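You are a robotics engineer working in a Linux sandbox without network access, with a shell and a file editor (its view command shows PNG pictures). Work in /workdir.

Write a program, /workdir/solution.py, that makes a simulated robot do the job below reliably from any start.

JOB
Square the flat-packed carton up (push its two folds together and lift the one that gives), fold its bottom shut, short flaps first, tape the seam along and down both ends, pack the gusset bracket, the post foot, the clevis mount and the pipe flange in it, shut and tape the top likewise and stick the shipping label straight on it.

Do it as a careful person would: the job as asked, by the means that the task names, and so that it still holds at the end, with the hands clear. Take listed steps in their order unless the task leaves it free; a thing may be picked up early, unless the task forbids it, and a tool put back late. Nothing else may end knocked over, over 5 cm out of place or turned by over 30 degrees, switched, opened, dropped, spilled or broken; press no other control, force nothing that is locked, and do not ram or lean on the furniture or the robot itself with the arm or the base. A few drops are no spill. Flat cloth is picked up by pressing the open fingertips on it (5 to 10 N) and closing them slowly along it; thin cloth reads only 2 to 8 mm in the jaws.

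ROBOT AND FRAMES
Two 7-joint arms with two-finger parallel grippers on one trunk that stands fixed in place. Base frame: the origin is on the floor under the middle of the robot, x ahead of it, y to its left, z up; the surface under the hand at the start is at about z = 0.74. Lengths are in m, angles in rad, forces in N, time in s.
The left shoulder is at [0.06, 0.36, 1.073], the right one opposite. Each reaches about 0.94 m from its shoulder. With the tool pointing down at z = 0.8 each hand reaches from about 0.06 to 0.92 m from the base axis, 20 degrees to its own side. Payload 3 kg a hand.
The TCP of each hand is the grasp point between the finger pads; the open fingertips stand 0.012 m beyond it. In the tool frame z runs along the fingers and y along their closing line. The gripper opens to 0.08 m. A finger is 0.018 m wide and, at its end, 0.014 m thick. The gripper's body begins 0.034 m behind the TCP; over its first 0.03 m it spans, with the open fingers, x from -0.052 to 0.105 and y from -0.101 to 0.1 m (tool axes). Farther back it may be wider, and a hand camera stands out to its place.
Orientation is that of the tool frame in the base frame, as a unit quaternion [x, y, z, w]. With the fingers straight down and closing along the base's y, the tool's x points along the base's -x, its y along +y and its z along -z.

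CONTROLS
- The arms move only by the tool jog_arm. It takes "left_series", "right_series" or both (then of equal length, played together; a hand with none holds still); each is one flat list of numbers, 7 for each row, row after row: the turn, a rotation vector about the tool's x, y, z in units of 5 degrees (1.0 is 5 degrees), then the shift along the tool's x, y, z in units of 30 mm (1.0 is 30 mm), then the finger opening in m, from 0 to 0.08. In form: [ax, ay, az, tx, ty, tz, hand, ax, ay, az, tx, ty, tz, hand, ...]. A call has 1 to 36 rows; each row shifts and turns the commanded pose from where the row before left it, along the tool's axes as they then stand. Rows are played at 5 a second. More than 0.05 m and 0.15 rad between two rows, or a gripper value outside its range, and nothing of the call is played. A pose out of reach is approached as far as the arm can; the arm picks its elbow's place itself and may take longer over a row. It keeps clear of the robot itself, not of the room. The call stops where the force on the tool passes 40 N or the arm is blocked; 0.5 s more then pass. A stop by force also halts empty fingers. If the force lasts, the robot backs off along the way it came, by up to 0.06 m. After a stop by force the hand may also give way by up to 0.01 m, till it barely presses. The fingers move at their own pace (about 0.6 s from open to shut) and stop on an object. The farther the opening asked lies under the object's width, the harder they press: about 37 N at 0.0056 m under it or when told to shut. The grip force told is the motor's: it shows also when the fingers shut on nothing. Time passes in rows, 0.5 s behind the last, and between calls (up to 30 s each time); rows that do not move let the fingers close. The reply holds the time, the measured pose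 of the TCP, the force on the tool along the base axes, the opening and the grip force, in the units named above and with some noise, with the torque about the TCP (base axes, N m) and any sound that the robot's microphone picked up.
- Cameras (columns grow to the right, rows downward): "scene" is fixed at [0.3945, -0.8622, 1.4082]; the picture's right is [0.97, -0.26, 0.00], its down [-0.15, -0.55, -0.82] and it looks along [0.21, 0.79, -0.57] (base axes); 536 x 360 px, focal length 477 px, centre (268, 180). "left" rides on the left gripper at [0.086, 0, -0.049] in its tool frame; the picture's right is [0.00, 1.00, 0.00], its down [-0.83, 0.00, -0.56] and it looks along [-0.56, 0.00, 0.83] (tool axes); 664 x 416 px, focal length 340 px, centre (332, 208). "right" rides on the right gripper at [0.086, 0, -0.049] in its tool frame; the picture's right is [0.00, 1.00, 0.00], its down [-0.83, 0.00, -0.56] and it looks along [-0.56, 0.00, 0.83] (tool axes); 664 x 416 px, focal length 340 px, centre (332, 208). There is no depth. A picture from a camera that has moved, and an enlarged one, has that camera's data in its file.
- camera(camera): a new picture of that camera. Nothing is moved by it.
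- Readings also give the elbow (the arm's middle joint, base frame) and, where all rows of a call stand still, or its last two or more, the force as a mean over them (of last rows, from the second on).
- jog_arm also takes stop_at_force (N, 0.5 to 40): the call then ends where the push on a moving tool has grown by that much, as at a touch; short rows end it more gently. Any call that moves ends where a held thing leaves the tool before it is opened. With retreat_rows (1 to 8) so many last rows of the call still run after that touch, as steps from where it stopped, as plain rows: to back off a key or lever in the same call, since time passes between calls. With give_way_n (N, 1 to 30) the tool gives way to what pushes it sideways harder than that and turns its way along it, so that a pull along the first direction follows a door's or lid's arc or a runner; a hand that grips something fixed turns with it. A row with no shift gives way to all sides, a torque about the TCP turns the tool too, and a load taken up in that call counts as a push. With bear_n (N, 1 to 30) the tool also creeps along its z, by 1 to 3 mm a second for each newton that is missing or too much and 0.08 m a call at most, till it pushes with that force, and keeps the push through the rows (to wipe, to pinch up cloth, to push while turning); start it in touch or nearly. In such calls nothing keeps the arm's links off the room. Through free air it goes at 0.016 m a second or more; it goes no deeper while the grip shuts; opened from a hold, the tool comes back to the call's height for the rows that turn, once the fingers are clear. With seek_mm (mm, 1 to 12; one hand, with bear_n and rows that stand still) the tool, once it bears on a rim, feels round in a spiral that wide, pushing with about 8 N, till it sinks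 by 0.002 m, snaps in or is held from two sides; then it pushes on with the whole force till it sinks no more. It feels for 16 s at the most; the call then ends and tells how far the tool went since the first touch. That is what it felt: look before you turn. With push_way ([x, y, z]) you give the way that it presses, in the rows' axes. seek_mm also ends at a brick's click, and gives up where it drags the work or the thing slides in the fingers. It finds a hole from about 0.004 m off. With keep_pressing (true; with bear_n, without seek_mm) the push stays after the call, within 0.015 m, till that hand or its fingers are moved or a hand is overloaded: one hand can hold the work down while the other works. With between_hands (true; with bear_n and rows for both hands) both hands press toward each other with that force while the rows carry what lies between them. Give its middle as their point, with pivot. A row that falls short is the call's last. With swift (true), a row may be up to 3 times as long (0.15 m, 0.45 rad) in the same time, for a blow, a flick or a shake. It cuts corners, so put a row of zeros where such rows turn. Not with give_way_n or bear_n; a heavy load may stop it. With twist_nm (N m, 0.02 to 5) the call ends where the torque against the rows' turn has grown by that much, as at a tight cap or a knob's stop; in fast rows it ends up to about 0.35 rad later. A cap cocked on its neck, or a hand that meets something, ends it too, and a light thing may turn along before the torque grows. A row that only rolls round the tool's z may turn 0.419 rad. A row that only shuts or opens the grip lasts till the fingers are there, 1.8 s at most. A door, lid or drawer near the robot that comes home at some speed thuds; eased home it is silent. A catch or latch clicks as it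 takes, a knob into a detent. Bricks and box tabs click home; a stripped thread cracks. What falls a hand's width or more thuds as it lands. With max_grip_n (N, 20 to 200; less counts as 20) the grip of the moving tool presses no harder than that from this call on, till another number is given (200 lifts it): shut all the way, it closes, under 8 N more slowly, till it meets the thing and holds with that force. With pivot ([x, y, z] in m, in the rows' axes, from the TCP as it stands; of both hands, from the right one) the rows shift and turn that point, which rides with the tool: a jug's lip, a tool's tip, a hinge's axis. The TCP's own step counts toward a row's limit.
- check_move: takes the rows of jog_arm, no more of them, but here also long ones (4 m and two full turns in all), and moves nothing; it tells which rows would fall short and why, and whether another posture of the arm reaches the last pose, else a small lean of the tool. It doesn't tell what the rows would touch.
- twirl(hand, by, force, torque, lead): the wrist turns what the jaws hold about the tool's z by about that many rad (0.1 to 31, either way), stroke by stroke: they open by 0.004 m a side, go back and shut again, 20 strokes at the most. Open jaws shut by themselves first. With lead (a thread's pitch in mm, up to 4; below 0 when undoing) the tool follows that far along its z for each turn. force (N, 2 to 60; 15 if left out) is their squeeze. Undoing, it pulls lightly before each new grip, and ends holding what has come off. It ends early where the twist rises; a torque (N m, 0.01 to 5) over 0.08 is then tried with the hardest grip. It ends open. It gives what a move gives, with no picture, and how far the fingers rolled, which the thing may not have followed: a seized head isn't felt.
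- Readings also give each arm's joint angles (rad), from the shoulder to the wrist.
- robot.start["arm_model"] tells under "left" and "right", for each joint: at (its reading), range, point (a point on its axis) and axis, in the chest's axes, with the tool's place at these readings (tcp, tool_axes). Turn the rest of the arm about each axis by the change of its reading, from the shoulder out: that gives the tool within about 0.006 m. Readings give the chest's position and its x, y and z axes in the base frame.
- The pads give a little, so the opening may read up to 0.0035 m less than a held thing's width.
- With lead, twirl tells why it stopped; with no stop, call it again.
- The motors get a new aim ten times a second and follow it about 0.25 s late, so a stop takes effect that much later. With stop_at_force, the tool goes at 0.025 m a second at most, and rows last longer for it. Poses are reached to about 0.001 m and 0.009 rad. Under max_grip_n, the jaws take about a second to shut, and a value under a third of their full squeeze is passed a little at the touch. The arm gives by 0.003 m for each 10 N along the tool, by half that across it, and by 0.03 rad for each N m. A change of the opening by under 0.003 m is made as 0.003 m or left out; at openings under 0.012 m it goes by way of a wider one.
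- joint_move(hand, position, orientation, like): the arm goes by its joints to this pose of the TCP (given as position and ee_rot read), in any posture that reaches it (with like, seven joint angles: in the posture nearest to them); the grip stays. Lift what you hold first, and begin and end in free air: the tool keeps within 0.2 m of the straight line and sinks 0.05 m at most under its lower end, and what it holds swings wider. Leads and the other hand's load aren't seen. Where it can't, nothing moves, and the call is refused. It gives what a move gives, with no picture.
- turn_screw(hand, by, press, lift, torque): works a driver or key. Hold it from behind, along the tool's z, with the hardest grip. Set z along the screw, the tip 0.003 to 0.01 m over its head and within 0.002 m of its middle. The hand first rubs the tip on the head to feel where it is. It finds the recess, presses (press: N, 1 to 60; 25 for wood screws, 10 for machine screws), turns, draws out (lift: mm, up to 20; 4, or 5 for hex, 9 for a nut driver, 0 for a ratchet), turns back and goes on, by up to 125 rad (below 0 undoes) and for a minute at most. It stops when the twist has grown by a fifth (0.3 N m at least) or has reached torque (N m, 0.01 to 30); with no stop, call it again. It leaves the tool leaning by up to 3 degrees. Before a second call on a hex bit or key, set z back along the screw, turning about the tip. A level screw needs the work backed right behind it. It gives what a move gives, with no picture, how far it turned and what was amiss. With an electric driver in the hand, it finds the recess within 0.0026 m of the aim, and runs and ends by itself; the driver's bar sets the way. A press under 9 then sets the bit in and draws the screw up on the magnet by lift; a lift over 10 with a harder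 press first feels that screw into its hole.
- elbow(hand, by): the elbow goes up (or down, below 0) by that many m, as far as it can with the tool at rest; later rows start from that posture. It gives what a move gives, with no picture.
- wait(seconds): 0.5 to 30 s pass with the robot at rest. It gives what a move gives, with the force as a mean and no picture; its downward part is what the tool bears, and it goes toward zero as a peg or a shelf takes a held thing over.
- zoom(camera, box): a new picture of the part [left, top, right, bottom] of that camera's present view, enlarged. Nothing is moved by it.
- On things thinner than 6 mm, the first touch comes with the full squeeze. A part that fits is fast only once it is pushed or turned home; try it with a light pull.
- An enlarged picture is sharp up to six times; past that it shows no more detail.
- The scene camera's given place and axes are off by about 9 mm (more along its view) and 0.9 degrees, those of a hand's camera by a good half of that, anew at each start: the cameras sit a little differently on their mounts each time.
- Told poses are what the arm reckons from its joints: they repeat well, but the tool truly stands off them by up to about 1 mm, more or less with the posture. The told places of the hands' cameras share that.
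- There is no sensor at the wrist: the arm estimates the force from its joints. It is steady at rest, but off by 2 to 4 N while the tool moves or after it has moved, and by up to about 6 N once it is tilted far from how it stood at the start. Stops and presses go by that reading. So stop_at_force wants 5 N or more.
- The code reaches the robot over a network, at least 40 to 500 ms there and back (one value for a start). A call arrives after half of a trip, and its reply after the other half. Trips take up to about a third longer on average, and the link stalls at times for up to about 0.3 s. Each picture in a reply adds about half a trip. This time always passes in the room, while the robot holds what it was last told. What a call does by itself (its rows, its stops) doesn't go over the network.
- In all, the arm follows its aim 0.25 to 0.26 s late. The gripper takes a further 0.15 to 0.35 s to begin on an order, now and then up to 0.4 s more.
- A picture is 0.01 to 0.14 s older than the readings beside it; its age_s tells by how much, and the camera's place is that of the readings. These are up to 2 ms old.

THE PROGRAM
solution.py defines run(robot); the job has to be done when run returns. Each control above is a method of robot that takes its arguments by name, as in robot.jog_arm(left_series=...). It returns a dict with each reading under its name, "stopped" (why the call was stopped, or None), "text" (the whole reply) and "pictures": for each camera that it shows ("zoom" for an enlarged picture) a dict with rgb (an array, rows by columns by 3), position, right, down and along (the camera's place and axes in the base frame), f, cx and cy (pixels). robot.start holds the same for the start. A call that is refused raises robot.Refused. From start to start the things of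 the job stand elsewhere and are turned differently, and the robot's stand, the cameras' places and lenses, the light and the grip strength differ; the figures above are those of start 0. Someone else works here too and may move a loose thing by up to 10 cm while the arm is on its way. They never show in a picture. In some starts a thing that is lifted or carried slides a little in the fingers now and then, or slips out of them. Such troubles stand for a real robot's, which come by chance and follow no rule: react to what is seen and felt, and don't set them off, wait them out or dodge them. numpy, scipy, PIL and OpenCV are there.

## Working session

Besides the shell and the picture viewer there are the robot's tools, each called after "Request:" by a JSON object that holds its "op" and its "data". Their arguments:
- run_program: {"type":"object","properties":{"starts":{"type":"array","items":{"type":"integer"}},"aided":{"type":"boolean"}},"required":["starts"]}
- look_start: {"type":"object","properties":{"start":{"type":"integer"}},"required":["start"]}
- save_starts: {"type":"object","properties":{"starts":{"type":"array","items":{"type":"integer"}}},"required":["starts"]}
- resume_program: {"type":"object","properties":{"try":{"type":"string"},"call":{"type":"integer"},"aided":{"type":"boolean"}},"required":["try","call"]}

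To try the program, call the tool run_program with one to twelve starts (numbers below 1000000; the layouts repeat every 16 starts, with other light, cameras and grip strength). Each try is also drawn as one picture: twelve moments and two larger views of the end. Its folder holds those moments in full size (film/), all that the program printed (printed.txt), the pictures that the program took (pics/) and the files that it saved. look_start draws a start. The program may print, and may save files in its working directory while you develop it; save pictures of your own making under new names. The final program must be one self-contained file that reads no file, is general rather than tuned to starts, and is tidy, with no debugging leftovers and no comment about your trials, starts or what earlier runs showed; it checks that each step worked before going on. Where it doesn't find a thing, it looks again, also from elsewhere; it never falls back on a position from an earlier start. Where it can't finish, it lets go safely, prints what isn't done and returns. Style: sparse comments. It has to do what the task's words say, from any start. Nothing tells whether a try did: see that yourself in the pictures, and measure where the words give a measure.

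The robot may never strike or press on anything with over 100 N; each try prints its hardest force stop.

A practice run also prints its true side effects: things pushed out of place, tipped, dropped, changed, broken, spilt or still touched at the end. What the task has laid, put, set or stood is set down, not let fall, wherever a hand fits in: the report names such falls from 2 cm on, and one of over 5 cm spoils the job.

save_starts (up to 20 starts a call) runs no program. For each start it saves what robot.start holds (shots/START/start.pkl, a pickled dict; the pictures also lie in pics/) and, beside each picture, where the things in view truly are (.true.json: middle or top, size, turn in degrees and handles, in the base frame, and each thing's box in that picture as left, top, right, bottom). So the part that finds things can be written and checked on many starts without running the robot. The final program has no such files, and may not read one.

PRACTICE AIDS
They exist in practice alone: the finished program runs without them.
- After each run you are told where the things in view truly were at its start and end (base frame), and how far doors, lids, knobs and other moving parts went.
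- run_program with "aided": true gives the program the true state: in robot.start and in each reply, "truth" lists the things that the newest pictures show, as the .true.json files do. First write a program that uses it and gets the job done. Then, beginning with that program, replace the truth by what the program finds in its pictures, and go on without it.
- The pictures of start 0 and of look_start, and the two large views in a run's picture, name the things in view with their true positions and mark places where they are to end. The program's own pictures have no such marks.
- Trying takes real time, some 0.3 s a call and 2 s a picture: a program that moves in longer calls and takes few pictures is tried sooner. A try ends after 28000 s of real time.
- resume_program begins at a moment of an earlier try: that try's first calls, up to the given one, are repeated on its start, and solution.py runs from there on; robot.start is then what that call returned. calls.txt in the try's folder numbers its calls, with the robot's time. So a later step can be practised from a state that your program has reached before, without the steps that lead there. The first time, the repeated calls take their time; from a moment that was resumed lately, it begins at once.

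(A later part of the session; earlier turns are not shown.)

```bash
cd /workdir; sed -n 420,740p src/40_job.py
```

```text
            hands.go(step=step, **{hand: [point[hand] for point in way] for hand in HANDS})

        hands.above(**poses(None, .15, .01, 18))
        go(.03, poses(None, .11, .006, 18), poses(None, .058, .006, 18))
        go(.012, *[poses(-angle, .055, lean=15 + max(0, angle - 90) / 4) for angle in np.linspace(0, far, 14)])
        go(.02, *[poses(-angle, .055) for angle in (100, 80, 50, 30)], poses(-10, .15, lean=20))

    def fold_short_flaps(self):
        hands, box = self.hands, self.box
        ways = {}
        for hand, side, lean in (('left', NEAR, 24), ('right', FAR, 14)):
            def pose(angle, out, more=0.):
                return box.on_flap(side, angle, under_flap(angle, lean, out) + more, lean=lean)
            first = min(box.flaps[side], 20) - np.interp(box.flaps[side], (-69, 0), (7, 14))
            ways[hand] = ([pose(first, .065, .025), pose(first, .065, .003)],
                          [pose(angle, .06 - max(angle, 0) * .00012) for angle in np.linspace(first, 120, 18)],
                          [pose(angle, .047) for angle in (90, 65, 40)] + [pose(10, .15)])
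        hands.above(**{hand: way[0][0] for hand, way in ways.items()})
        for k, step in enumerate((.03, .012, .02)):
            hands.go(step=step, **{hand: way[k] for hand, way in ways.items()})

    def fold_long_flaps(self):
        """The left hand holds the short flaps under the front one, then folds the back one and stays on the seam."""
        hands, box = self.hands, self.box

        def front(angle, out=.06, more=0.):
            return box.on_flap(FRONT, angle, under_flap(angle, 32, out) + more, lean=32, along=-.06, opening=.04)

        def back(angle, out=.06, more=0., gap=0.):
            lean = np.interp(angle, (0, 80), (22, 0))
            axes = rot(Z, box.yaw) @ rot(X, -lean) @ rot(Y, -20) @ down()
            point, upright, _ = box.on_flap(BACK, angle, under_flap(angle, lean, out) + more, gap, along=-.075)
            return by_tip(point + upright @ PAD, axes, PAD + .032 * Y, .05)

        def behind(pose, side):
            first = min(box.flaps[side], 10) - 7
            return [pose(first + 16, more=.05), pose(first, more=.02), pose(first, more=.003)]

        def arc(pose, side, end):
            return [pose(angle, .066 - max(0, angle + 20) * .00022) for angle in np.linspace(min(box.flaps[side], 10) - 5, end, 15)]

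        def over(along, across, above):
            return by_tip(box.at(along, across, above), down(box.yaw - 90), PAD, .08)

        hands.above(right=front(-25, .2), left=over(0, .048, .15))
        hands.go(step=.03, left=over(0, .048, .07 if box.flaps[BACK] < 0 else .1), right=behind(front, FRONT))
        if box.flaps[BACK] < 0:
            hands.go(step=.008, left=over(0, .048, .0055))
        hands.go(step=.012, right=arc(front, FRONT, 60))
        hands.go(step=.02, left=[over(0, .055, .09), over(-.02, .14, .13)], right=[front(60, .049), front(75, .045)])
        hands.go(step=.004, right=front(85, .043))
        hands.go(step=.03, left=[back(-30, .17)] + behind(back, BACK))
        hands.go(step=.012, left=arc(back, BACK, 75))
        hands.go(step=.004, left=[back(85, .045), back(90, .045, gap=-.004)])
        hands.go(step=.02, right=[front(60), front(0, .15)])

    def spread_until(self, sides, far):
        self.work_on_box(lambda: self.spread(sides, far), lambda: [self.box.having(-far / 2, *sides), self.box],
                         lambda _: max(self.box.flaps[side] for side in sides) > 20 - far / 2 and 'a flap is not spread')

    def shut_short_flaps(self):
        self.work_on_box(self.fold_short_flaps, lambda: [self.box.having(60, NEAR, FAR), self.box],
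                         lambda _: min(self.box.flaps[NEAR], self.box.flaps[FAR]) < 30 and 'a short flap is not folded')

    # ------------------------------------------------------------ taping

    def take_gun(self):
        """Gives the pose at which the gun was gripped and its nose in the tool frame."""
        hands = self.hands
        near = ('right', at_height(self.gun, 1.1) - .14 * X, at_height(self.gun, TABLE), 0)
        self.gun = self.seek('tape gun', find_gun, [near] + RIGHT_VIEWS)
        heights = relief(self.crates, [])

        def grip():
            pose = placed([GUN_GRIP], *self.gun)[0], down(self.gun[2]), .05
            return shifted(pose, np.clip(.002 - headroom(heights, pose), 0, .012) * Z, .05)

        hands.swing('right', at_height(grip()[0], 1.02), grip()[1])
        hands.go(right=shifted(grip(), .1 * Z, .08))
        hands.grip(right=.08)
        place, found = refit(GUN_RED, self.gun, [hands.picture('right')], Picture.scarlet)
        if found < .35 or apart(place, self.gun) > .012:
            raise Trouble('the tape gun is not where it was')
        self.gun = place
        pose = grip()
        hands.go(right=shifted(pose, .04 * Z, .05))
        hands.go(right=pose, step=.01, feel=10)
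        hands.grip(right=0)
        if not hands.holds('right', .022):
            hands.grip(right=.05)
            raise Trouble('the tape gun is not gripped')
        point, axes, _ = hands.aim['right']
        return (point, axes), axes.T @ (placed([GUN_NOSE], *self.gun)[0] - point)

    def run_tape(self, nose):
        """Up the far wall, along the seam and down the near wall, where tilting the gun cuts the tape."""
        hands, box = self.hands, self.box
        ahead, shift = rot(Z, box.yaw) @ X, np.zeros(3)

        def roll(step, *way):
            hands.go(right=[(box.at(along, 0, above) + shift, rot(Z, box.yaw) @ rot(Y, -lean) @ frame(Y, X))
                            for along, above, lean in way], tip=nose, step=step, turn=4 if step < .04 else 6)

        def press_on_wall(along, above, lean):
            inward = -np.sign(along) * ahead
            for _ in range(5):
                roll(.003, (along, above, lean))
                give = (by_tip(*hands.aim['right'][:2], -nose)[0] - by_tip(*hands.pose('right'), -nose)[0]) @ inward
                shift[:] += inward * (.006 - give)
                if give > .0035:
                    return
            raise Trouble('the roller does not meet the wall')

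        def press_on_top(unloaded):
            for _ in range(4):
                roll(.002, (.095, .008, 0))
                load = hands.force('right')[2] - unloaded
                if 4 < load < 15:
                    return
                shift[2] += np.clip((load - 9) / 3500, -.003, .005)

        def on_back_flap(gap):
            return shifted(box.on_flap(BACK, 90, .024, gap, lean=40), at_height(shift, 0), .08)

        roll(.045, (.15, .07, -20))
        roll(.02, (.135, -.047, -25))
        unloaded = hands.force('right')[2]
        press_on_wall(.108, -.047, -25)
        roll(.004, (.108, 0, -25))
        roll(.002, (.106, .006, -15), (.1, .008, 0))
        press_on_top(unloaded)
        roll(.004, (.04, .008, 5))
        hands.go(left=[(box.at(-.08, 0, .04),), (box.at(-.09, .1, .06),), (box.at(-.05, .12, .06), on_back_flap(0)[1]),
                       on_back_flap(.02)], step=.03)
        hands.go(left=on_back_flap(-.002), step=.004)
        roll(.006, (-.1, .008, 15))
        roll(.003, (-.112, .011, 25), (-.124, .009, 40), (-.129, 0, 52), (-.126, -.012, 56), (-.119, -.014, 58))
        press_on_wall(-.113, -.016, 58)
        roll(.004, (-.113, -.053, 58))
        roll(.003, (-.115, -.053, 53), (-.116, -.053, 47), (-.118, -.053, 40))
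        roll(.008, (-.15, -.048, 40))
        hands.go(left=on_back_flap(.1), step=.02)
        roll(.03, (-.17, .06, 25))

    def put_gun_back(self, rest, nose):
        hands, (point, axes) = self.hands, rest
        hands.withdraw('left')
        hands.go(right=[(self.box.at(along, across, .1), rot(Z, self.box.yaw) @ frame(Y, X)) for along, across in ((-.08, 0), (.08, -.15))],
                 tip=nose)
        hands.go(right=(point + .3 * Z, axes), turn=6)
        hands.go(right=(point + .03 * Z,), step=.03)
        hands.go(right=(point - .005 * Z,), step=.005, feel=6)
        hands.grip(right=.05)
        hands.go(right=(point + .15 * Z,))

    def shut_and_tape(self):
        hands = self.hands
        self.fold_long_flaps()
        self.box = self.box.having(90, *SIDES)
        self.follow_box(self.side_view('right', self.box.at(0, 0, -.05)))
        hands.picture('left')
        rest, nose = self.attempt(self.take_gun)
        hands.picture('right')
        try:
            hands.go(right=(rest[0] + .3 * Z,), step=.03)
            hands.picture('right')
            self.run_tape(nose)
            hands.picture('right')
        finally:
            self.put_gun_back(rest, nose)

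    def untaped(self, pictures):
        return min(self.box.flaps[FRONT], self.box.flaps[BACK]) < 75 and 'the long flaps are not held shut'

    def shut(self):
        self.shut_short_flaps()
        self.work_on_box(self.shut_and_tape, lambda: [self.box.having(90, *SIDES), self.box.having(45, *SIDES), self.box],
                         self.untaped)

    def shut_bottom(self):
        self.spread_until((BACK, FRONT), 110)
        if self.out_of_square():
            self.bend_square()
        self.shut()

    # ------------------------------------------------------------ turning over and packing

    def quarter_turn(self):
        """The right hand turns the carton a quarter, far end down, about a fingertip of the left one."""
        hands, box = self.hands, self.box
        start, goal, roll = at_height(box.centre, box.middle), at_height(self.work, TABLE + LONG / 2 + BOARD), 55
        if box.turns:
            start += rot(Z, box.yaw) @ vec(-.037, 0, .01)
            goal, roll = self.work + rot(Z, WORK_YAW) @ vec(.01, 0, TABLE + .089), 80

        def poses(point, share, gap):
            turn = rot(Z, box.yaw + (WORK_YAW - box.yaw) * share)
            across = turn @ Y * (SHORT / 2 + BOARD + gap)
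            level = rot(Y, 70) @ down()
            return {'right': by_tip(point - across, turn @ rot(Y, 90 * share - roll) @ rot(Z, -90) @ level, vec(.009, 0, .012), .06),
                    'left': by_tip(point + across, turn @ rot(Z, 102) @ level, vec(.009, -.012, .012), 0)}

        def go(step, *way):
            hands.go(step=step, turn=6, **{hand: [point[hand] for point in way] for hand in HANDS})

        hands.above(**poses(start, 0, .03))
        go(.03, poses(start, 0, .02))
        go(.006, poses(start, 0, .004))
        go(.003, poses(start, 0, -.003))
        go(.015, *[poses(at_height(start + (goal - start) * share, TABLE + .18), share, -.003) for share in np.linspace(0, 1, 16)],
           poses(goal + .01 * Z, 1, -.003))
        go(.004, poses(goal - .001 * Z, 1, -.003))
        go(.005, poses(goal, 1, .004), poses(goal, 1, .025))

    def turn_upright(self):
        def expected():
            states = [Box(n, *self.work[:2], WORK_YAW, 90, *(STRAIGHT if n else SHUT)) for n in range(3)]
            return sorted(states, key=lambda box: abs(box.turns - self.box.turns - .9))

        while self.box.turns < 2:
            turns = self.box.turns
            self.work_on_box(self.quarter_turn, expected, lambda _: self.box.turns <= turns and 'the carton has not turned')

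    def pack_part(self, name):
        hands, kind = self.hands, PARTS[name]
        grip = self.choose_grip(name, self.parts[name], self.heights(name, self.box), True)
        if grip is None:
            self.park(name)
            grip = self.choose_grip(name, self.parts[name], self.heights(name, self.box), True)
        self.take_part(name, grip)
        self.follow_box(hands.picture('right'))
        box = self.box
        self.carry(name, (self.parts[name][2] + grip[0], box.yaw - 90), grip[1], box.at(*kind.slot), box.rim + .095,
                   rot(rot(Z, box.yaw) @ Y, -12 * np.sign(kind.slot[0])))
        hands.go(left=(box.at(*kind.slot, .01),), step=.025)
        hands.go(left=(box.at(*kind.slot, -.053),), step=.005, feel=6)
        if hands.pose('left')[0][2] > box.rim - .03:
            raise Trouble(f'the {name} does not go down into the carton')
        hands.grip(left=kind.width + .01)
        self.packed.append(name)
        del self.parts[name]
        hands.go(left=(hands.aim['left'][0] + .12 * Z,), step=.02)

    def pack(self):
        self.turn_upright()
        self.spread_until((BACK, FRONT), 135)
        self.spread_until((NEAR, FAR), 135)
        for name in PARTS:
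            self.handle(self.pack_part, name)
        self.look_at_box(self.box)

    # ------------------------------------------------------------ the label

    def take_label(self):
        hands = self.hands
        near = ('left', at_height(self.label, 1.04) - .15 * X, at_height(self.label, CRATE_TOP), 0)
        self.label = self.seek('label', find_label, [near] + LEFT_VIEWS)
        axes, ahead = slant(self.label[2]), rot(Z, self.label[2]) @ X
        pose = by_tip(at_height(self.label, CRATE_TOP + .0005) - .041 * ahead, axes, FINGERTIP, .04)
        hands.swing('left', pose[0] - .08 * ahead + .2 * Z, axes, elbow=30)
        hands.go(left=shifted(pose, -.06 * ahead, .04), step=.03)
        hands.go(left=pose, step=.01)
        hands.go(left=[shifted(pose, .002 * ahead + .004 * Z, .02), shifted(pose, .005 * ahead + .012 * Z, .006),
                       shifted(pose, .006 * ahead + .015 * Z, 0)], step=.004)
        hands.grip(left=0)
        hands.go(left=shifted(pose, .04 * Z), step=.006)
        hands.go(left=shifted(pose, .15 * Z), step=.008)
        hands.picture('left')

    def lay_label(self):
        """Its free end touches first and is pressed on by the right hand before the left lets go."""
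        hands, box = self.hands, self.box
        across, ahead = .035, rot(Z, box.yaw) @ X

        def held(angle, length=.096):
            return by_tip(box.at(.057 - length * cos(angle), across, .002 + length * sin(angle)), slant(box.yaw), FINGERTIP)

        def finger(along, above):
            return by_tip(box.at(along, across, .0135 + above), rot(Z, box.yaw) @ rot(Y, 20) @ down(180), PAD, .035)

        hands.go(left=shifted(held(55), .04 * Z), step=.03)
        hands.picture('right')
        hands.picture('left')
        hands.go(left=[held(angle) for angle in range(55, 29, -5)] + [held(angle, .095) for angle in (25, 20, 15, 12)], step=.005)
        hands.swing('right', box.at(.15, -.1, .22), finger(0, 0)[1])
        hands.picture('right')
        hands.go(right=[finger(.07, .08), finger(.045, .01)], step=.02)
        hands.go(right=[finger(.045, -.004), finger(.045, .006), finger(.015, .006), finger(.015, -.004)], step=.003)
        hands.grip(left=.012)
        point = hands.aim['left'][0]
        hands.go(left=[(point - .02 * ahead,), (point - .05 * ahead + .01 * Z,)], step=.004)
        hands.go(left=(point + rot(Z, box.yaw) @ vec(-.11, .1, .11),), step=.03)
        for along in (-.015, -.045):
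            hands.go(right=[finger(along + .03, .01), finger(along, .01), finger(along, -.004)], step=.004)
        hands.go(right=finger(-.04, .1), step=.02)

    def stick_label(self):
        self.take_label()
        self.lay_label()
        self.look_at_box(self.box)

    def steps(self):
        return [('finding the things', self.survey), ('making room', self.make_room), ('squaring the carton up', self.square_up),
                ('shutting and taping the bottom', self.shut_bottom), ('packing the parts', self.pack),
                ('shutting and taping the top', self.shut), ('sticking the label on', self.stick_label)]


def run(robot):
    job = Job(robot)
    steps = job.steps()
    try:
        while steps:
            steps[0][1]()
            steps.pop(0)
    except (Trouble, robot.Refused) as trouble:
        print(f'Stopped: {trouble}. Not done: {"; ".join(name for name, _ in steps)}.')
    job.hands.withdraw()
```

```bash
cd /workdir; cat src/20_vision.py src/25_things.py src/28_box.py
```

```text
# ---------------------------------------------------------------- pictures and outline fitting

class Camera:
    """What is learned about a camera: its mounting error and its colour of the bare table."""

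    def __init__(self):
        self.mount = np.zeros(6)
        self.tint = None


class Picture:
    def __init__(self, shot, camera):
        self.camera = camera
        self.rgb = shot['rgb']
        self.focal, self.centre = shot['f'], vec(shot['cx'], shot['cy']) - .5
        self.told = vec(*shot['position']), np.column_stack([shot['right'], shot['down'], shot['along']])
        log = np.log(cv2.GaussianBlur(self.rgb.astype('f4'), (0, 0), .8) + 6)
        warm, red = log[..., 0] - log[..., 2], log[..., 0] - log[..., 1]
        if camera.tint is None:
            camera.tint = self.table_tint(warm, red, log[..., 1])
        self.light, self.warm, self.red = log[..., 1], warm - camera.tint[0], red - camera.tint[1]

    def table_tint(self, warm, red, light):
        """The commonest colour among the light, slightly warm pixels."""
        pale = (light > np.percentile(light, 60)) & (warm > -.15) & (warm < .45)
        count, bins = np.histogram(warm[pale], np.arange(-.15, .46, .01))
        table = pale & (abs(warm - bins[np.convolve(count, [1, 2, 3, 2, 1], 'same').argmax()] - .005) < .03)
        return float(np.median(warm[table])), float(np.median(red[table]))

    def pose(self):
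        (position, axes), mount = self.told, self.camera.mount
        return position + axes @ mount[:3], axes @ Rotation.from_rotvec(mount[3:]).as_matrix()

    def project(self, points):
        position, axes = self.pose()
        local = (points - position) @ axes
        return self.centre + self.focal * local[..., :2] / np.maximum(local[..., 2:], .01)

    def on_level(self, pixels, z):
        position, axes = self.pose()
        flat = (np.asarray(pixels, float) - self.centre) / self.focal
        rays = flat @ axes[:, :2].T + axes[:, 2]
        return position + rays * (z - position[2]) / np.minimum(rays[..., 2:], -1e-3)

    def shows(self, pixels, margin=3):
        height, width = self.light.shape
        u, v = pixels[..., 0], pixels[..., 1]
        aside, below = np.moveaxis((pixels - self.centre) / self.focal, -1, 0)
        fingers = (below > .27) & (abs(aside) > .3) & (abs(aside) < .9)
        return (u > margin) & (u < width - margin) & (v > margin) & (v < height - margin) & ~fingers

    def sample(self, image, pixels):
        grid = np.atleast_2d(np.moveaxis(pixels, -1, 0)[0]).shape
        where = np.ascontiguousarray(pixels.reshape(*grid, 2), 'f4')
        values = cv2.remap(image, where, None, cv2.INTER_LINEAR, borderMode=cv2.BORDER_REPLICATE)
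        return values.reshape(pixels.shape[:-1])

    def card(self):
        return ramp(self.warm, 0, .4) * ramp(self.red, .55, .4)

    def metal(self):
        return np.maximum(ramp(self.warm, 0, -.12) * ramp(self.warm, -.7, -.5), self.glare())

    def glare(self):
        return ramp(self.rgb.min(axis=2).astype('f4'), 240, 252)

    def scarlet(self):
        return ramp(self.red - .55 * self.warm, .05, .3) * ramp(self.red, .2, .5)

    def blue(self):
        return ramp(self.warm, -.6, -.9)

    def bare(self):
        return ramp(abs(self.warm), .13, .04)

    def paper(self):
        usual = np.median(self.light[abs(self.warm) < .04])
        return np.maximum(ramp(self.warm, 0, -.07) * ramp(np.exp(self.light - usual), .5, 1.3), self.glare())


def ramp(values, zero, one):
    return np.clip((values - zero) / (one - zero), 0, 1)


def outline(picture, solids, spacing=4):
    """Points on the joint silhouette of convex solids: vertex pairs, shares between them, outward normals."""
    pixels = picture.project(np.vstack(solids))
    starts = np.cumsum([0] + [len(solid) for solid in solids])
    hulls = [a + cv2.convexHull(pixels[a:b].astype('f4'), returnPoints=False)[:, 0] for a, b in zip(starts, starts[1:])]
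    first, second = np.concatenate(hulls), np.concatenate([np.roll(hull, -1) for hull in hulls])
    sides = pixels[second] - pixels[first]
    lengths = np.linalg.norm(sides, axis=1) + 1e-9
    normals = np.column_stack([sides[:, 1], -sides[:, 0]]) / lengths[:, None]
    counts = np.diff(np.round(np.r_[0, np.cumsum(np.minimum(lengths, 900))] / spacing)).astype(int)
    side = np.repeat(np.arange(len(first)), counts)
    share = np.concatenate([(np.arange(n) + .5) / max(n, 1) for n in counts])
    points = pixels[first[side]] + sides[side] * share[:, None]
    beyond = (points + .02 * normals[side]) @ normals.T - np.sum(pixels[first] * normals, axis=1)
    cover = np.maximum.reduceat(beyond, np.cumsum([0] + [len(hull) for hull in hulls[:-1]]), axis=1)
    keep = (cover > 0).all(axis=1) & picture.shows(points)
    return first[side[keep]], second[side[keep]], share[keep, None], normals[side[keep]]


def find_edges(picture, image, points, normals, reach):
    """Along each normal, how far off the image steps down, and by how much."""
    steps = np.arange(-reach - 3, reach + 3.1, .5)
    profile = picture.sample(image, points[:, None] + normals[:, None] * steps[:, None])
    kernel = np.float32([[1, 1, 1, 1, .8, .5, 0, -.5, -.8, -1, -1, -1, -1]]) / 5.3
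    drop = cv2.filter2D(profile, -1, kernel)
    best = 6 + (drop * np.exp(-.3 * (steps / reach) ** 2))[:, 6:-6].argmax(axis=1)
    before, peak, after = (drop[np.arange(len(best)), best + k] for k in (-1, 0, 1))
    fine = np.clip((after - before) / np.maximum(4 * peak - 2 * before - 2 * after, 1e-6), -.5, .5)
    return steps[best] + .5 * fine, peak


def fit(shape, guess, spread, pictures, colour, reaches=(12, 8, 5, 3, 3), cameras=()):
    """Fits shape(*values) to the outlines in the pictures, and with it the mounts of the given cameras.

    Gives the values and the share of the outline that was found where they put it."""
    size = len(guess)
    prior = np.concatenate([guess] + [np.zeros(6) for _ in cameras])
    spread = np.concatenate([spread] + [[.004] * 3 + [.007] * 3 for _ in cameras])
    values = np.concatenate([guess] + [camera.mount for camera in cameras]).astype(float)
    images = [colour(picture) for picture in pictures]
    free = np.flatnonzero(spread)

    def positions(values, marks):
        for k, camera in enumerate(cameras):
            camera.mount = values[size + 6 * k:size + 6 * k + 6]
        corners = np.vstack(shape(*values[:size]))
        return [picture.project(corners[a] + (corners[b] - corners[a]) * share)
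                for picture, (a, b, share, _) in zip(pictures, marks)]

    def across(values, marks):
        return np.concatenate([np.sum(p * mark[3], axis=1) for p, mark in zip(positions(values, marks), marks)])

    found = 0.
    for reach in reaches:
        marks = [outline(picture, shape(*values[:size])) for picture in pictures]
        edges = [find_edges(picture, image, points, mark[3], reach) for picture, image, points, mark
                 in zip(pictures, images, positions(values, marks), marks) if len(points)]
        if not edges:
            return values[:size], 0.
        miss, strength = np.hstack(edges)
        now = across(values, marks)
        slopes = np.column_stack([across(values + np.eye(len(values))[k] * spread[k] / 100, marks) - now
                                  for k in free]) * 100
        change = np.zeros(len(free))
        for scale in (reach / 2, reach / 3, reach / 4, reach / 4):
            weight = ramp(strength, .15, .5) / (1 + ((miss - slopes @ change) / scale) ** 2) ** 2 / scale ** 2 / 4
            weighted = slopes.T * weight
            change = np.linalg.solve(weighted @ slopes + np.eye(len(free)),
                                     weighted @ miss - (values - prior)[free] / spread[free])
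        values[free] += change * spread[free]
        found = np.mean((strength > .25) & (abs(miss - slopes @ change) < 1.5))
        positions(values, marks)
    corners = np.vstack(shape(*values[:size]))
    return values[:size], found * max(picture.shows(picture.project(corners)).mean() for picture in pictures)


def rough_fit(shape, guess, spans, pictures, colour):
    """Varies one value after another within its span until the shape covers the colour best."""
    images = [cv2.resize(colour(picture) - .5, None, fx=.5, fy=.5, interpolation=cv2.INTER_AREA) for picture in pictures]

    def cover(values):
        total, solids = 0., shape(*values)
        for picture, image in zip(pictures, images):
            mask = np.zeros(image.shape, 'u1')
            for solid in solids:
                cv2.fillConvexPoly(mask, cv2.convexHull((picture.project(solid) * 4).astype('i4')), 1, shift=3)
            total += image[mask > 0].sum()
        return total - 25 * np.sum(abs(values - guess)[free] / np.array(spans)[free])

    values, free = np.array(guess, float), np.flatnonzero(spans)
    for scale in (1, .6, .3, .15):
        for k in free:
            values = max((values + np.eye(len(values))[k] * spans[k] * scale * n for n in np.linspace(-1, 1, 9)), key=cover)
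    return values


CELL = .003
MAP = np.stack(np.meshgrid(np.arange(.2, 1.1, CELL), np.arange(-.9, .6, CELL), indexing='ij'), -1)


def cell(points):
    index = np.round((points[..., :2] - MAP[0, 0]) / CELL).astype(int)
    return np.clip(index[..., 0], 0, MAP.shape[0] - 1), np.clip(index[..., 1], 0, MAP.shape[1] - 1)


def from_above(pictures, colour, z):
    """The pictures' colour laid on the level z; NaN where a picture doesn't show it."""
    layers = []
    for picture in pictures:
        pixels = picture.project(np.dstack([MAP, np.full(MAP.shape[:2], z)]))
        layers.append(np.ma.masked_where(~picture.shows(pixels), picture.sample(colour(picture), pixels)))
    return np.ma.array(layers)


def stencil(solids, origin, shape):
    mask = np.zeros(shape, 'u1')
    for solid in solids:
        corners = np.round((solid[:, 1::-1] - origin[::-1]) / CELL * 8).astype('i4')
        cv2.fillConvexPoly(mask, cv2.convexHull(corners), 1, shift=3)
    return mask


def search(pictures, colour, solids, z, yaws, count):
    """The likeliest places (x, y, yaw) of a flat outline on the level z."""
    view = from_above(pictures, colour, z).mean(axis=0).filled(0).astype('f4')
    radius = int(max(np.linalg.norm(solid[:, :2], axis=1).max() for solid in solids) / CELL)
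    rim = 3 + radius // 20
    half, brush = radius + rim + 2, np.ones((2 * rim + 1,) * 2)
    scores = []
    for yaw in yaws:
        mask = stencil(placed(solids, 0, 0, yaw), -vec(half, half) * CELL, (2 * half + 1,) * 2)
        inner, outer = mask - cv2.erode(mask, brush), cv2.dilate(mask, brush) - mask
        scores.append(cv2.filter2D(view, -1, inner / inner.sum() - outer / outer.sum()))
    best, places = np.max(scores, axis=0), []
    for _ in range(count):
        spot = np.unravel_index(best.argmax(), best.shape)
        if best[spot] < .25:
            break
        places.append(vec(*MAP[spot], yaws[np.argmax([score[spot] for score in scores])]))
        best[np.linalg.norm(MAP - MAP[spot], axis=2) < .04] = 0
    return places


# ---------------------------------------------------------------- the things and how they are found

LONG, SHORT, BOARD, HALF_WALL, FLAP = .21, .15, .0036, .0505, .075
NEAR, FAR, FRONT, BACK = 180, 0, -90, 90
SIDES = (NEAR, FAR, FRONT, BACK)
STRAIGHT, SHUT = (0, 0, 0, 0), (90, 90, 90, 90)
CRATE_TOP = TABLE + .075


def carton_solids(corner, upper, lower):
    """Walls and flaps round the tube's middle; a flap's angle is 0 in line with its wall and 90 when shut."""
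    slant, solids = vec(cos(corner), sin(corner), 0), []
    walls = ((-LONG / 2 * X, -slant, SHORT), (LONG / 2 * X, slant, SHORT),
             (-SHORT / 2 * slant, X, LONG), (SHORT / 2 * slant, -X, LONG))
    for (middle, along, length), top, bottom in zip(walls, upper, lower):
        axes = np.array([along, np.cross(along, Z), Z])
        hinge = HALF_WALL - (BOARD if length == SHORT else 0)
        solids.append(block((-length / 2, length / 2), (0, BOARD), (-hinge, hinge)) @ axes + middle)
        flap = block((BOARD - length / 2, length / 2 - BOARD), (-BOARD / 2, BOARD / 2), (0, FLAP))
        for end, angle in ((1, top), (-1, bottom)):
            solids.append((flap @ rot(X, -angle) + (0, BOARD / 2, hinge)) * (1, 1, end) @ axes + middle)
    return solids


def lying_carton(x, y, yaw, corner=2.):
    """(x, y) is the left fold; yaw points from it to the right fold."""
    along = vec(cos(yaw), sin(yaw), 0)
    middle = vec(x, y, TABLE + BOARD + SHORT / 2 * sin(corner)) + along * (LONG + SHORT * cos(corner)) / 2
    return [solid @ np.array([along, Z, np.cross(along, Z)]) + middle
            for solid in carton_solids(corner, STRAIGHT, STRAIGHT)]


def plate(length, width, height):
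    x, y = length / 2, width / 2
    return np.vstack([block((-x, x), (.002 - y, y - .002), (0, height)), block((.002 - x, x - .002), (-y, y), (0, height))])


def lug(y):
    rim = [(.015 * cos(a), .023 + .015 * sin(a)) for a in range(0, 181, 30)] + [(.015, 0), (-.015, 0)]
    return np.array([(x, y + side, z) for x, z in rim for side in (-.002, .002)])


class Kind:
    """A sort of part: its solids, the turn after which it looks the same, its grip and its place in the carton.

    The hand's yaw is the part's plus `across`; `tilt` raises the hand's camera over the carton's rim."""

    def __init__(self, solids, period, grip, width, across, slot, tilt):
        self.solids, self.period, self.grip, self.width = solids, period, vec(*grip), width
        self.across, self.slot, self.tilt = across, slot, tilt
        self.radius = np.linalg.norm(solids[0][:, :2], axis=1).max()

    def grip_pose(self, place, turn, tilt, rise, play):
        return placed([self.grip], *place)[0] + rise * Z, down(place[2] + turn) @ rot(Y, tilt), self.width + play


PARTS = {
    'post foot': Kind([plate(.07, .05, .004), block((-.014, .014), (-.014, .014), (0, .038))],
                      180, (0, 0, .038), .028, 90, (-.042, .04), 15),
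    'gusset bracket': Kind([plate(.06, .048, .003), block((-.03, -.027), (-.024, .024), (0, .038)),
                            np.vstack([block((-.027, .02), (-.0015, .0015), [0]), (-.027, 0, .034)])],
                           360, (-.0285, 0, .038), .048, 0, (.042, -.008), 10),
    'clevis mount': Kind([plate(.064, .044, .004), lug(-.012), lug(.012)],
                         180, (0, 0, .035), .028, 0, (.042, .035), 15),
    'pipe flange': Kind([cylinder(0, 0, .027, (0, .004)), cylinder(0, 0, .0133, (0, .036))],
                        0, (0, 0, .036), .027, 0, (-.042, -.018), 0),
}
GUN_HANDLE = np.vstack([block((-.149, -.025), (-.0277, -.0063), (.016, .042)),
                        block((-.149, -.025), (-.0237, -.0103), (.012, .046)),
                        block((-.1515, -.0225), (-.0237, -.0103), (.016, .042))])
GUN_RED = [GUN_HANDLE, cylinder(.0366, .0103, .0367, (.052, .053))]
GUN = [GUN_HANDLE, cylinder(.0366, .0103, .054, (0, .058)), block((-.045, .04), (-.035, .03), (0, .01)),
       np.vstack([cylinder(.141, -.05, .012, (0, .058)), block([.05], (-.045, .04), (0, .058))])]
GUN_GRIP, GUN_NOSE = vec(-.06, -.017, .029), vec(.145, -.055, .029)
LABEL = [block((-.057, .057), (-.038, .038), (.0748, .075))]
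FEEDER = [block((-.033, .085), (-.06, .06), (0, .075))] + LABEL


def refit(solids, place, pictures, colour, reaches=(10, 6, 4, 3, 3), turns=True):
    return fit(lambda *pose: placed(solids, *pose), place, (.02, .02, 20 * turns), pictures, colour, reaches)


def best_of(results, least):
    """The best fit's values, or None where none is good enough."""
    values, found = max(results, key=lambda result: result[1], default=(None, 0))
    return values if found >= least else None


def find_flat_carton(pictures, least=.7):
    sheet = [block((0, LONG + SHORT), (-.125, .125), [0])]
    places = search(pictures, Picture.card, sheet, TABLE + .008, range(-177, 0, 3), 1)
    return best_of([fit(lying_carton, place, (.02, .02, 5), pictures, Picture.card) for place in places], least)


def find_gun(pictures):
    places = search(pictures, Picture.scarlet, GUN_RED, TABLE + .048, range(-180, 180, 4), 2)
    return best_of([refit(GUN_RED, place, pictures, Picture.scarlet) for place in places], .6)


def find_label(pictures):
    places = search(pictures, Picture.paper, LABEL, TABLE + .075, range(-90, 90, 5), 4)
    return best_of([refit(LABEL, place, pictures, Picture.paper) for place in places], .65)


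def find_parts(pictures, names, on_table):
    """Where the named parts stand; every metal patch on the table is tried as each of them."""
    tried = []
    for x, y, _ in search(pictures, Picture.metal, [cylinder(0, 0, .031, [0])], TABLE + .006, [0], 12):
        for name in names if on_table(x, y) else ():
            kind = PARTS[name]
            rough = [refit(kind.solids, (x, y, yaw), pictures, Picture.metal, (12, 7, 4), kind.period > 0)
                     for yaw in range(0, kind.period or 1, 30)]
            tried.append((name, *refit(kind.solids, best_of(rough, 0), pictures, Picture.metal, (4, 3, 3), kind.period > 0)))
    found = {}
    for name, place, share in sorted(tried, key=lambda trial: -trial[2]):
        if share > .5 and name not in found and all(np.hypot(*(place - p)[:2]) > .035 for p in found.values()):
            found[name] = place
    return found


def find_edge(pictures):
    """The x of the table's front edge."""
    bare = from_above(pictures, Picture.bare, TABLE).min(axis=0).filled(0)[:, abs(MAP[0, :, 1] + .15) < .5]
    share = bare.mean(axis=1)
    return MAP[4 + np.argmax(share[5:] - share[:-5]) - 1, 0, 0]


def find_crates(pictures):
    """The cells of the map that are blue both at the crates' foot and at their rim."""
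    foot, rim = (from_above(pictures, Picture.blue, z).min(axis=0).filled(1) > .4 for z in (TABLE, CRATE_TOP))
    return cv2.dilate(cv2.erode((foot & rim).astype('u1'), np.ones((3, 3))), np.ones((7, 7))) > 0


# ---------------------------------------------------------------- the standing carton and the room round it

PAD = vec(0, 0, .003)
FINGERTIP = vec(0, 0, .012)


class Box:
    """The opened carton. It stands bottom up (0), on its end (1) or upright (2), by the quarter turns made."""

    def __init__(self, turns, x, y, yaw, corner=90., *flaps):
        self.turns, self.centre, self.yaw, self.corner = turns, vec(x, y, 0), yaw, corner
        self.flaps = dict(zip(SIDES, flaps or STRAIGHT))
        self.middle = TABLE + (FLAP + HALF_WALL, LONG / 2 + BOARD, HALF_WALL + BOARD / 2)[turns]
        self.rim = self.middle + HALF_WALL + .0008

    def values(self):
        return vec(*self.centre[:2], self.yaw, self.corner, *self.flaps.values())

    def having(self, angle, *sides):
        box = Box(self.turns, *self.values())
        box.flaps.update(dict.fromkeys(sides, angle))
        return box

    def solids(self):
        axes = rot(Z, self.yaw) @ rot(Y, -90 * (self.turns == 1))
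        solids = carton_solids(self.corner, self.flaps.values(), SHUT if self.turns else STRAIGHT)
        return [solid @ axes.T + at_height(self.centre, self.middle) for solid in solids]

    def at(self, along, across, above=0.):
        return self.centre + rot(Z, self.yaw) @ vec(along, across, self.rim + above)

    def on_flap(self, side, angle, out, gap=0., lean=20, opening=.06, along=0., face=1):
        """Both fingertips against a flap at this angle, `out` from its hinge, on its outer face (1) or inner (-1)."""
        turn = rot(Z, self.yaw + side + 180)
        half, lower = (LONG / 2, BOARD) if side in (NEAR, FAR) else (SHORT / 2, 0)
        point = vec(-half - BOARD / 2, along, self.rim - lower) + rot(Y, angle) @ vec(-face * (.012 + gap), 0, out)
        return by_tip(self.centre + turn @ point, turn @ rot(Y, -lean) @ down(), PAD, opening)


def under_flap(angle, lean, out):
    """How far from the hinge the fingertips must stay for the fingers to clear the edge of a spread flap."""
    wedge = -angle - lean
    return max(out, FLAP - (.012 * cos(wedge) - .0085) / sin(wedge)) if wedge > 3 else out


def relief(crates, solids):
    """The heights of everything on the table, a little widened."""
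    heights = np.where(crates, CRATE_TOP, TABLE)
    for solid in solids:
        heights = np.maximum(heights, stencil([solid], MAP[0, 0], heights.shape) * solid[:, 2].max())
    return cv2.dilate(heights, np.ones((3, 3)))


def hand_points(opening, margin=0.):
    """Points on the underside of a hand, in its tool frame."""
    across, both = np.linspace(-.1 - margin, .1 + margin, 21), vec(-1, 1)
    return np.vstack([block((-.022 - margin, 0, .022 + margin), across, [-.036]), block(both * (.033 + margin), across, [-.052]),
                      block([-.052 - margin], (-.017, 0, .017), [-.04]),
                      block((.06, .075, .09, .105 + margin), (-.022, 0, .022), [-.035]),
                      block((-.009, .009), np.outer(both, opening / 2 + vec(0, .007, .014 + margin)).ravel(), [.012]),
                      block((-.01, .01), both * (opening / 2 + .021 + margin), [-.02])])


def headroom(heights, pose, margin=.003):
    points = hand_points(pose[2], margin) @ pose[1].T + pose[0]
    return np.min(points[:, 2] - heights[cell(points)])
```

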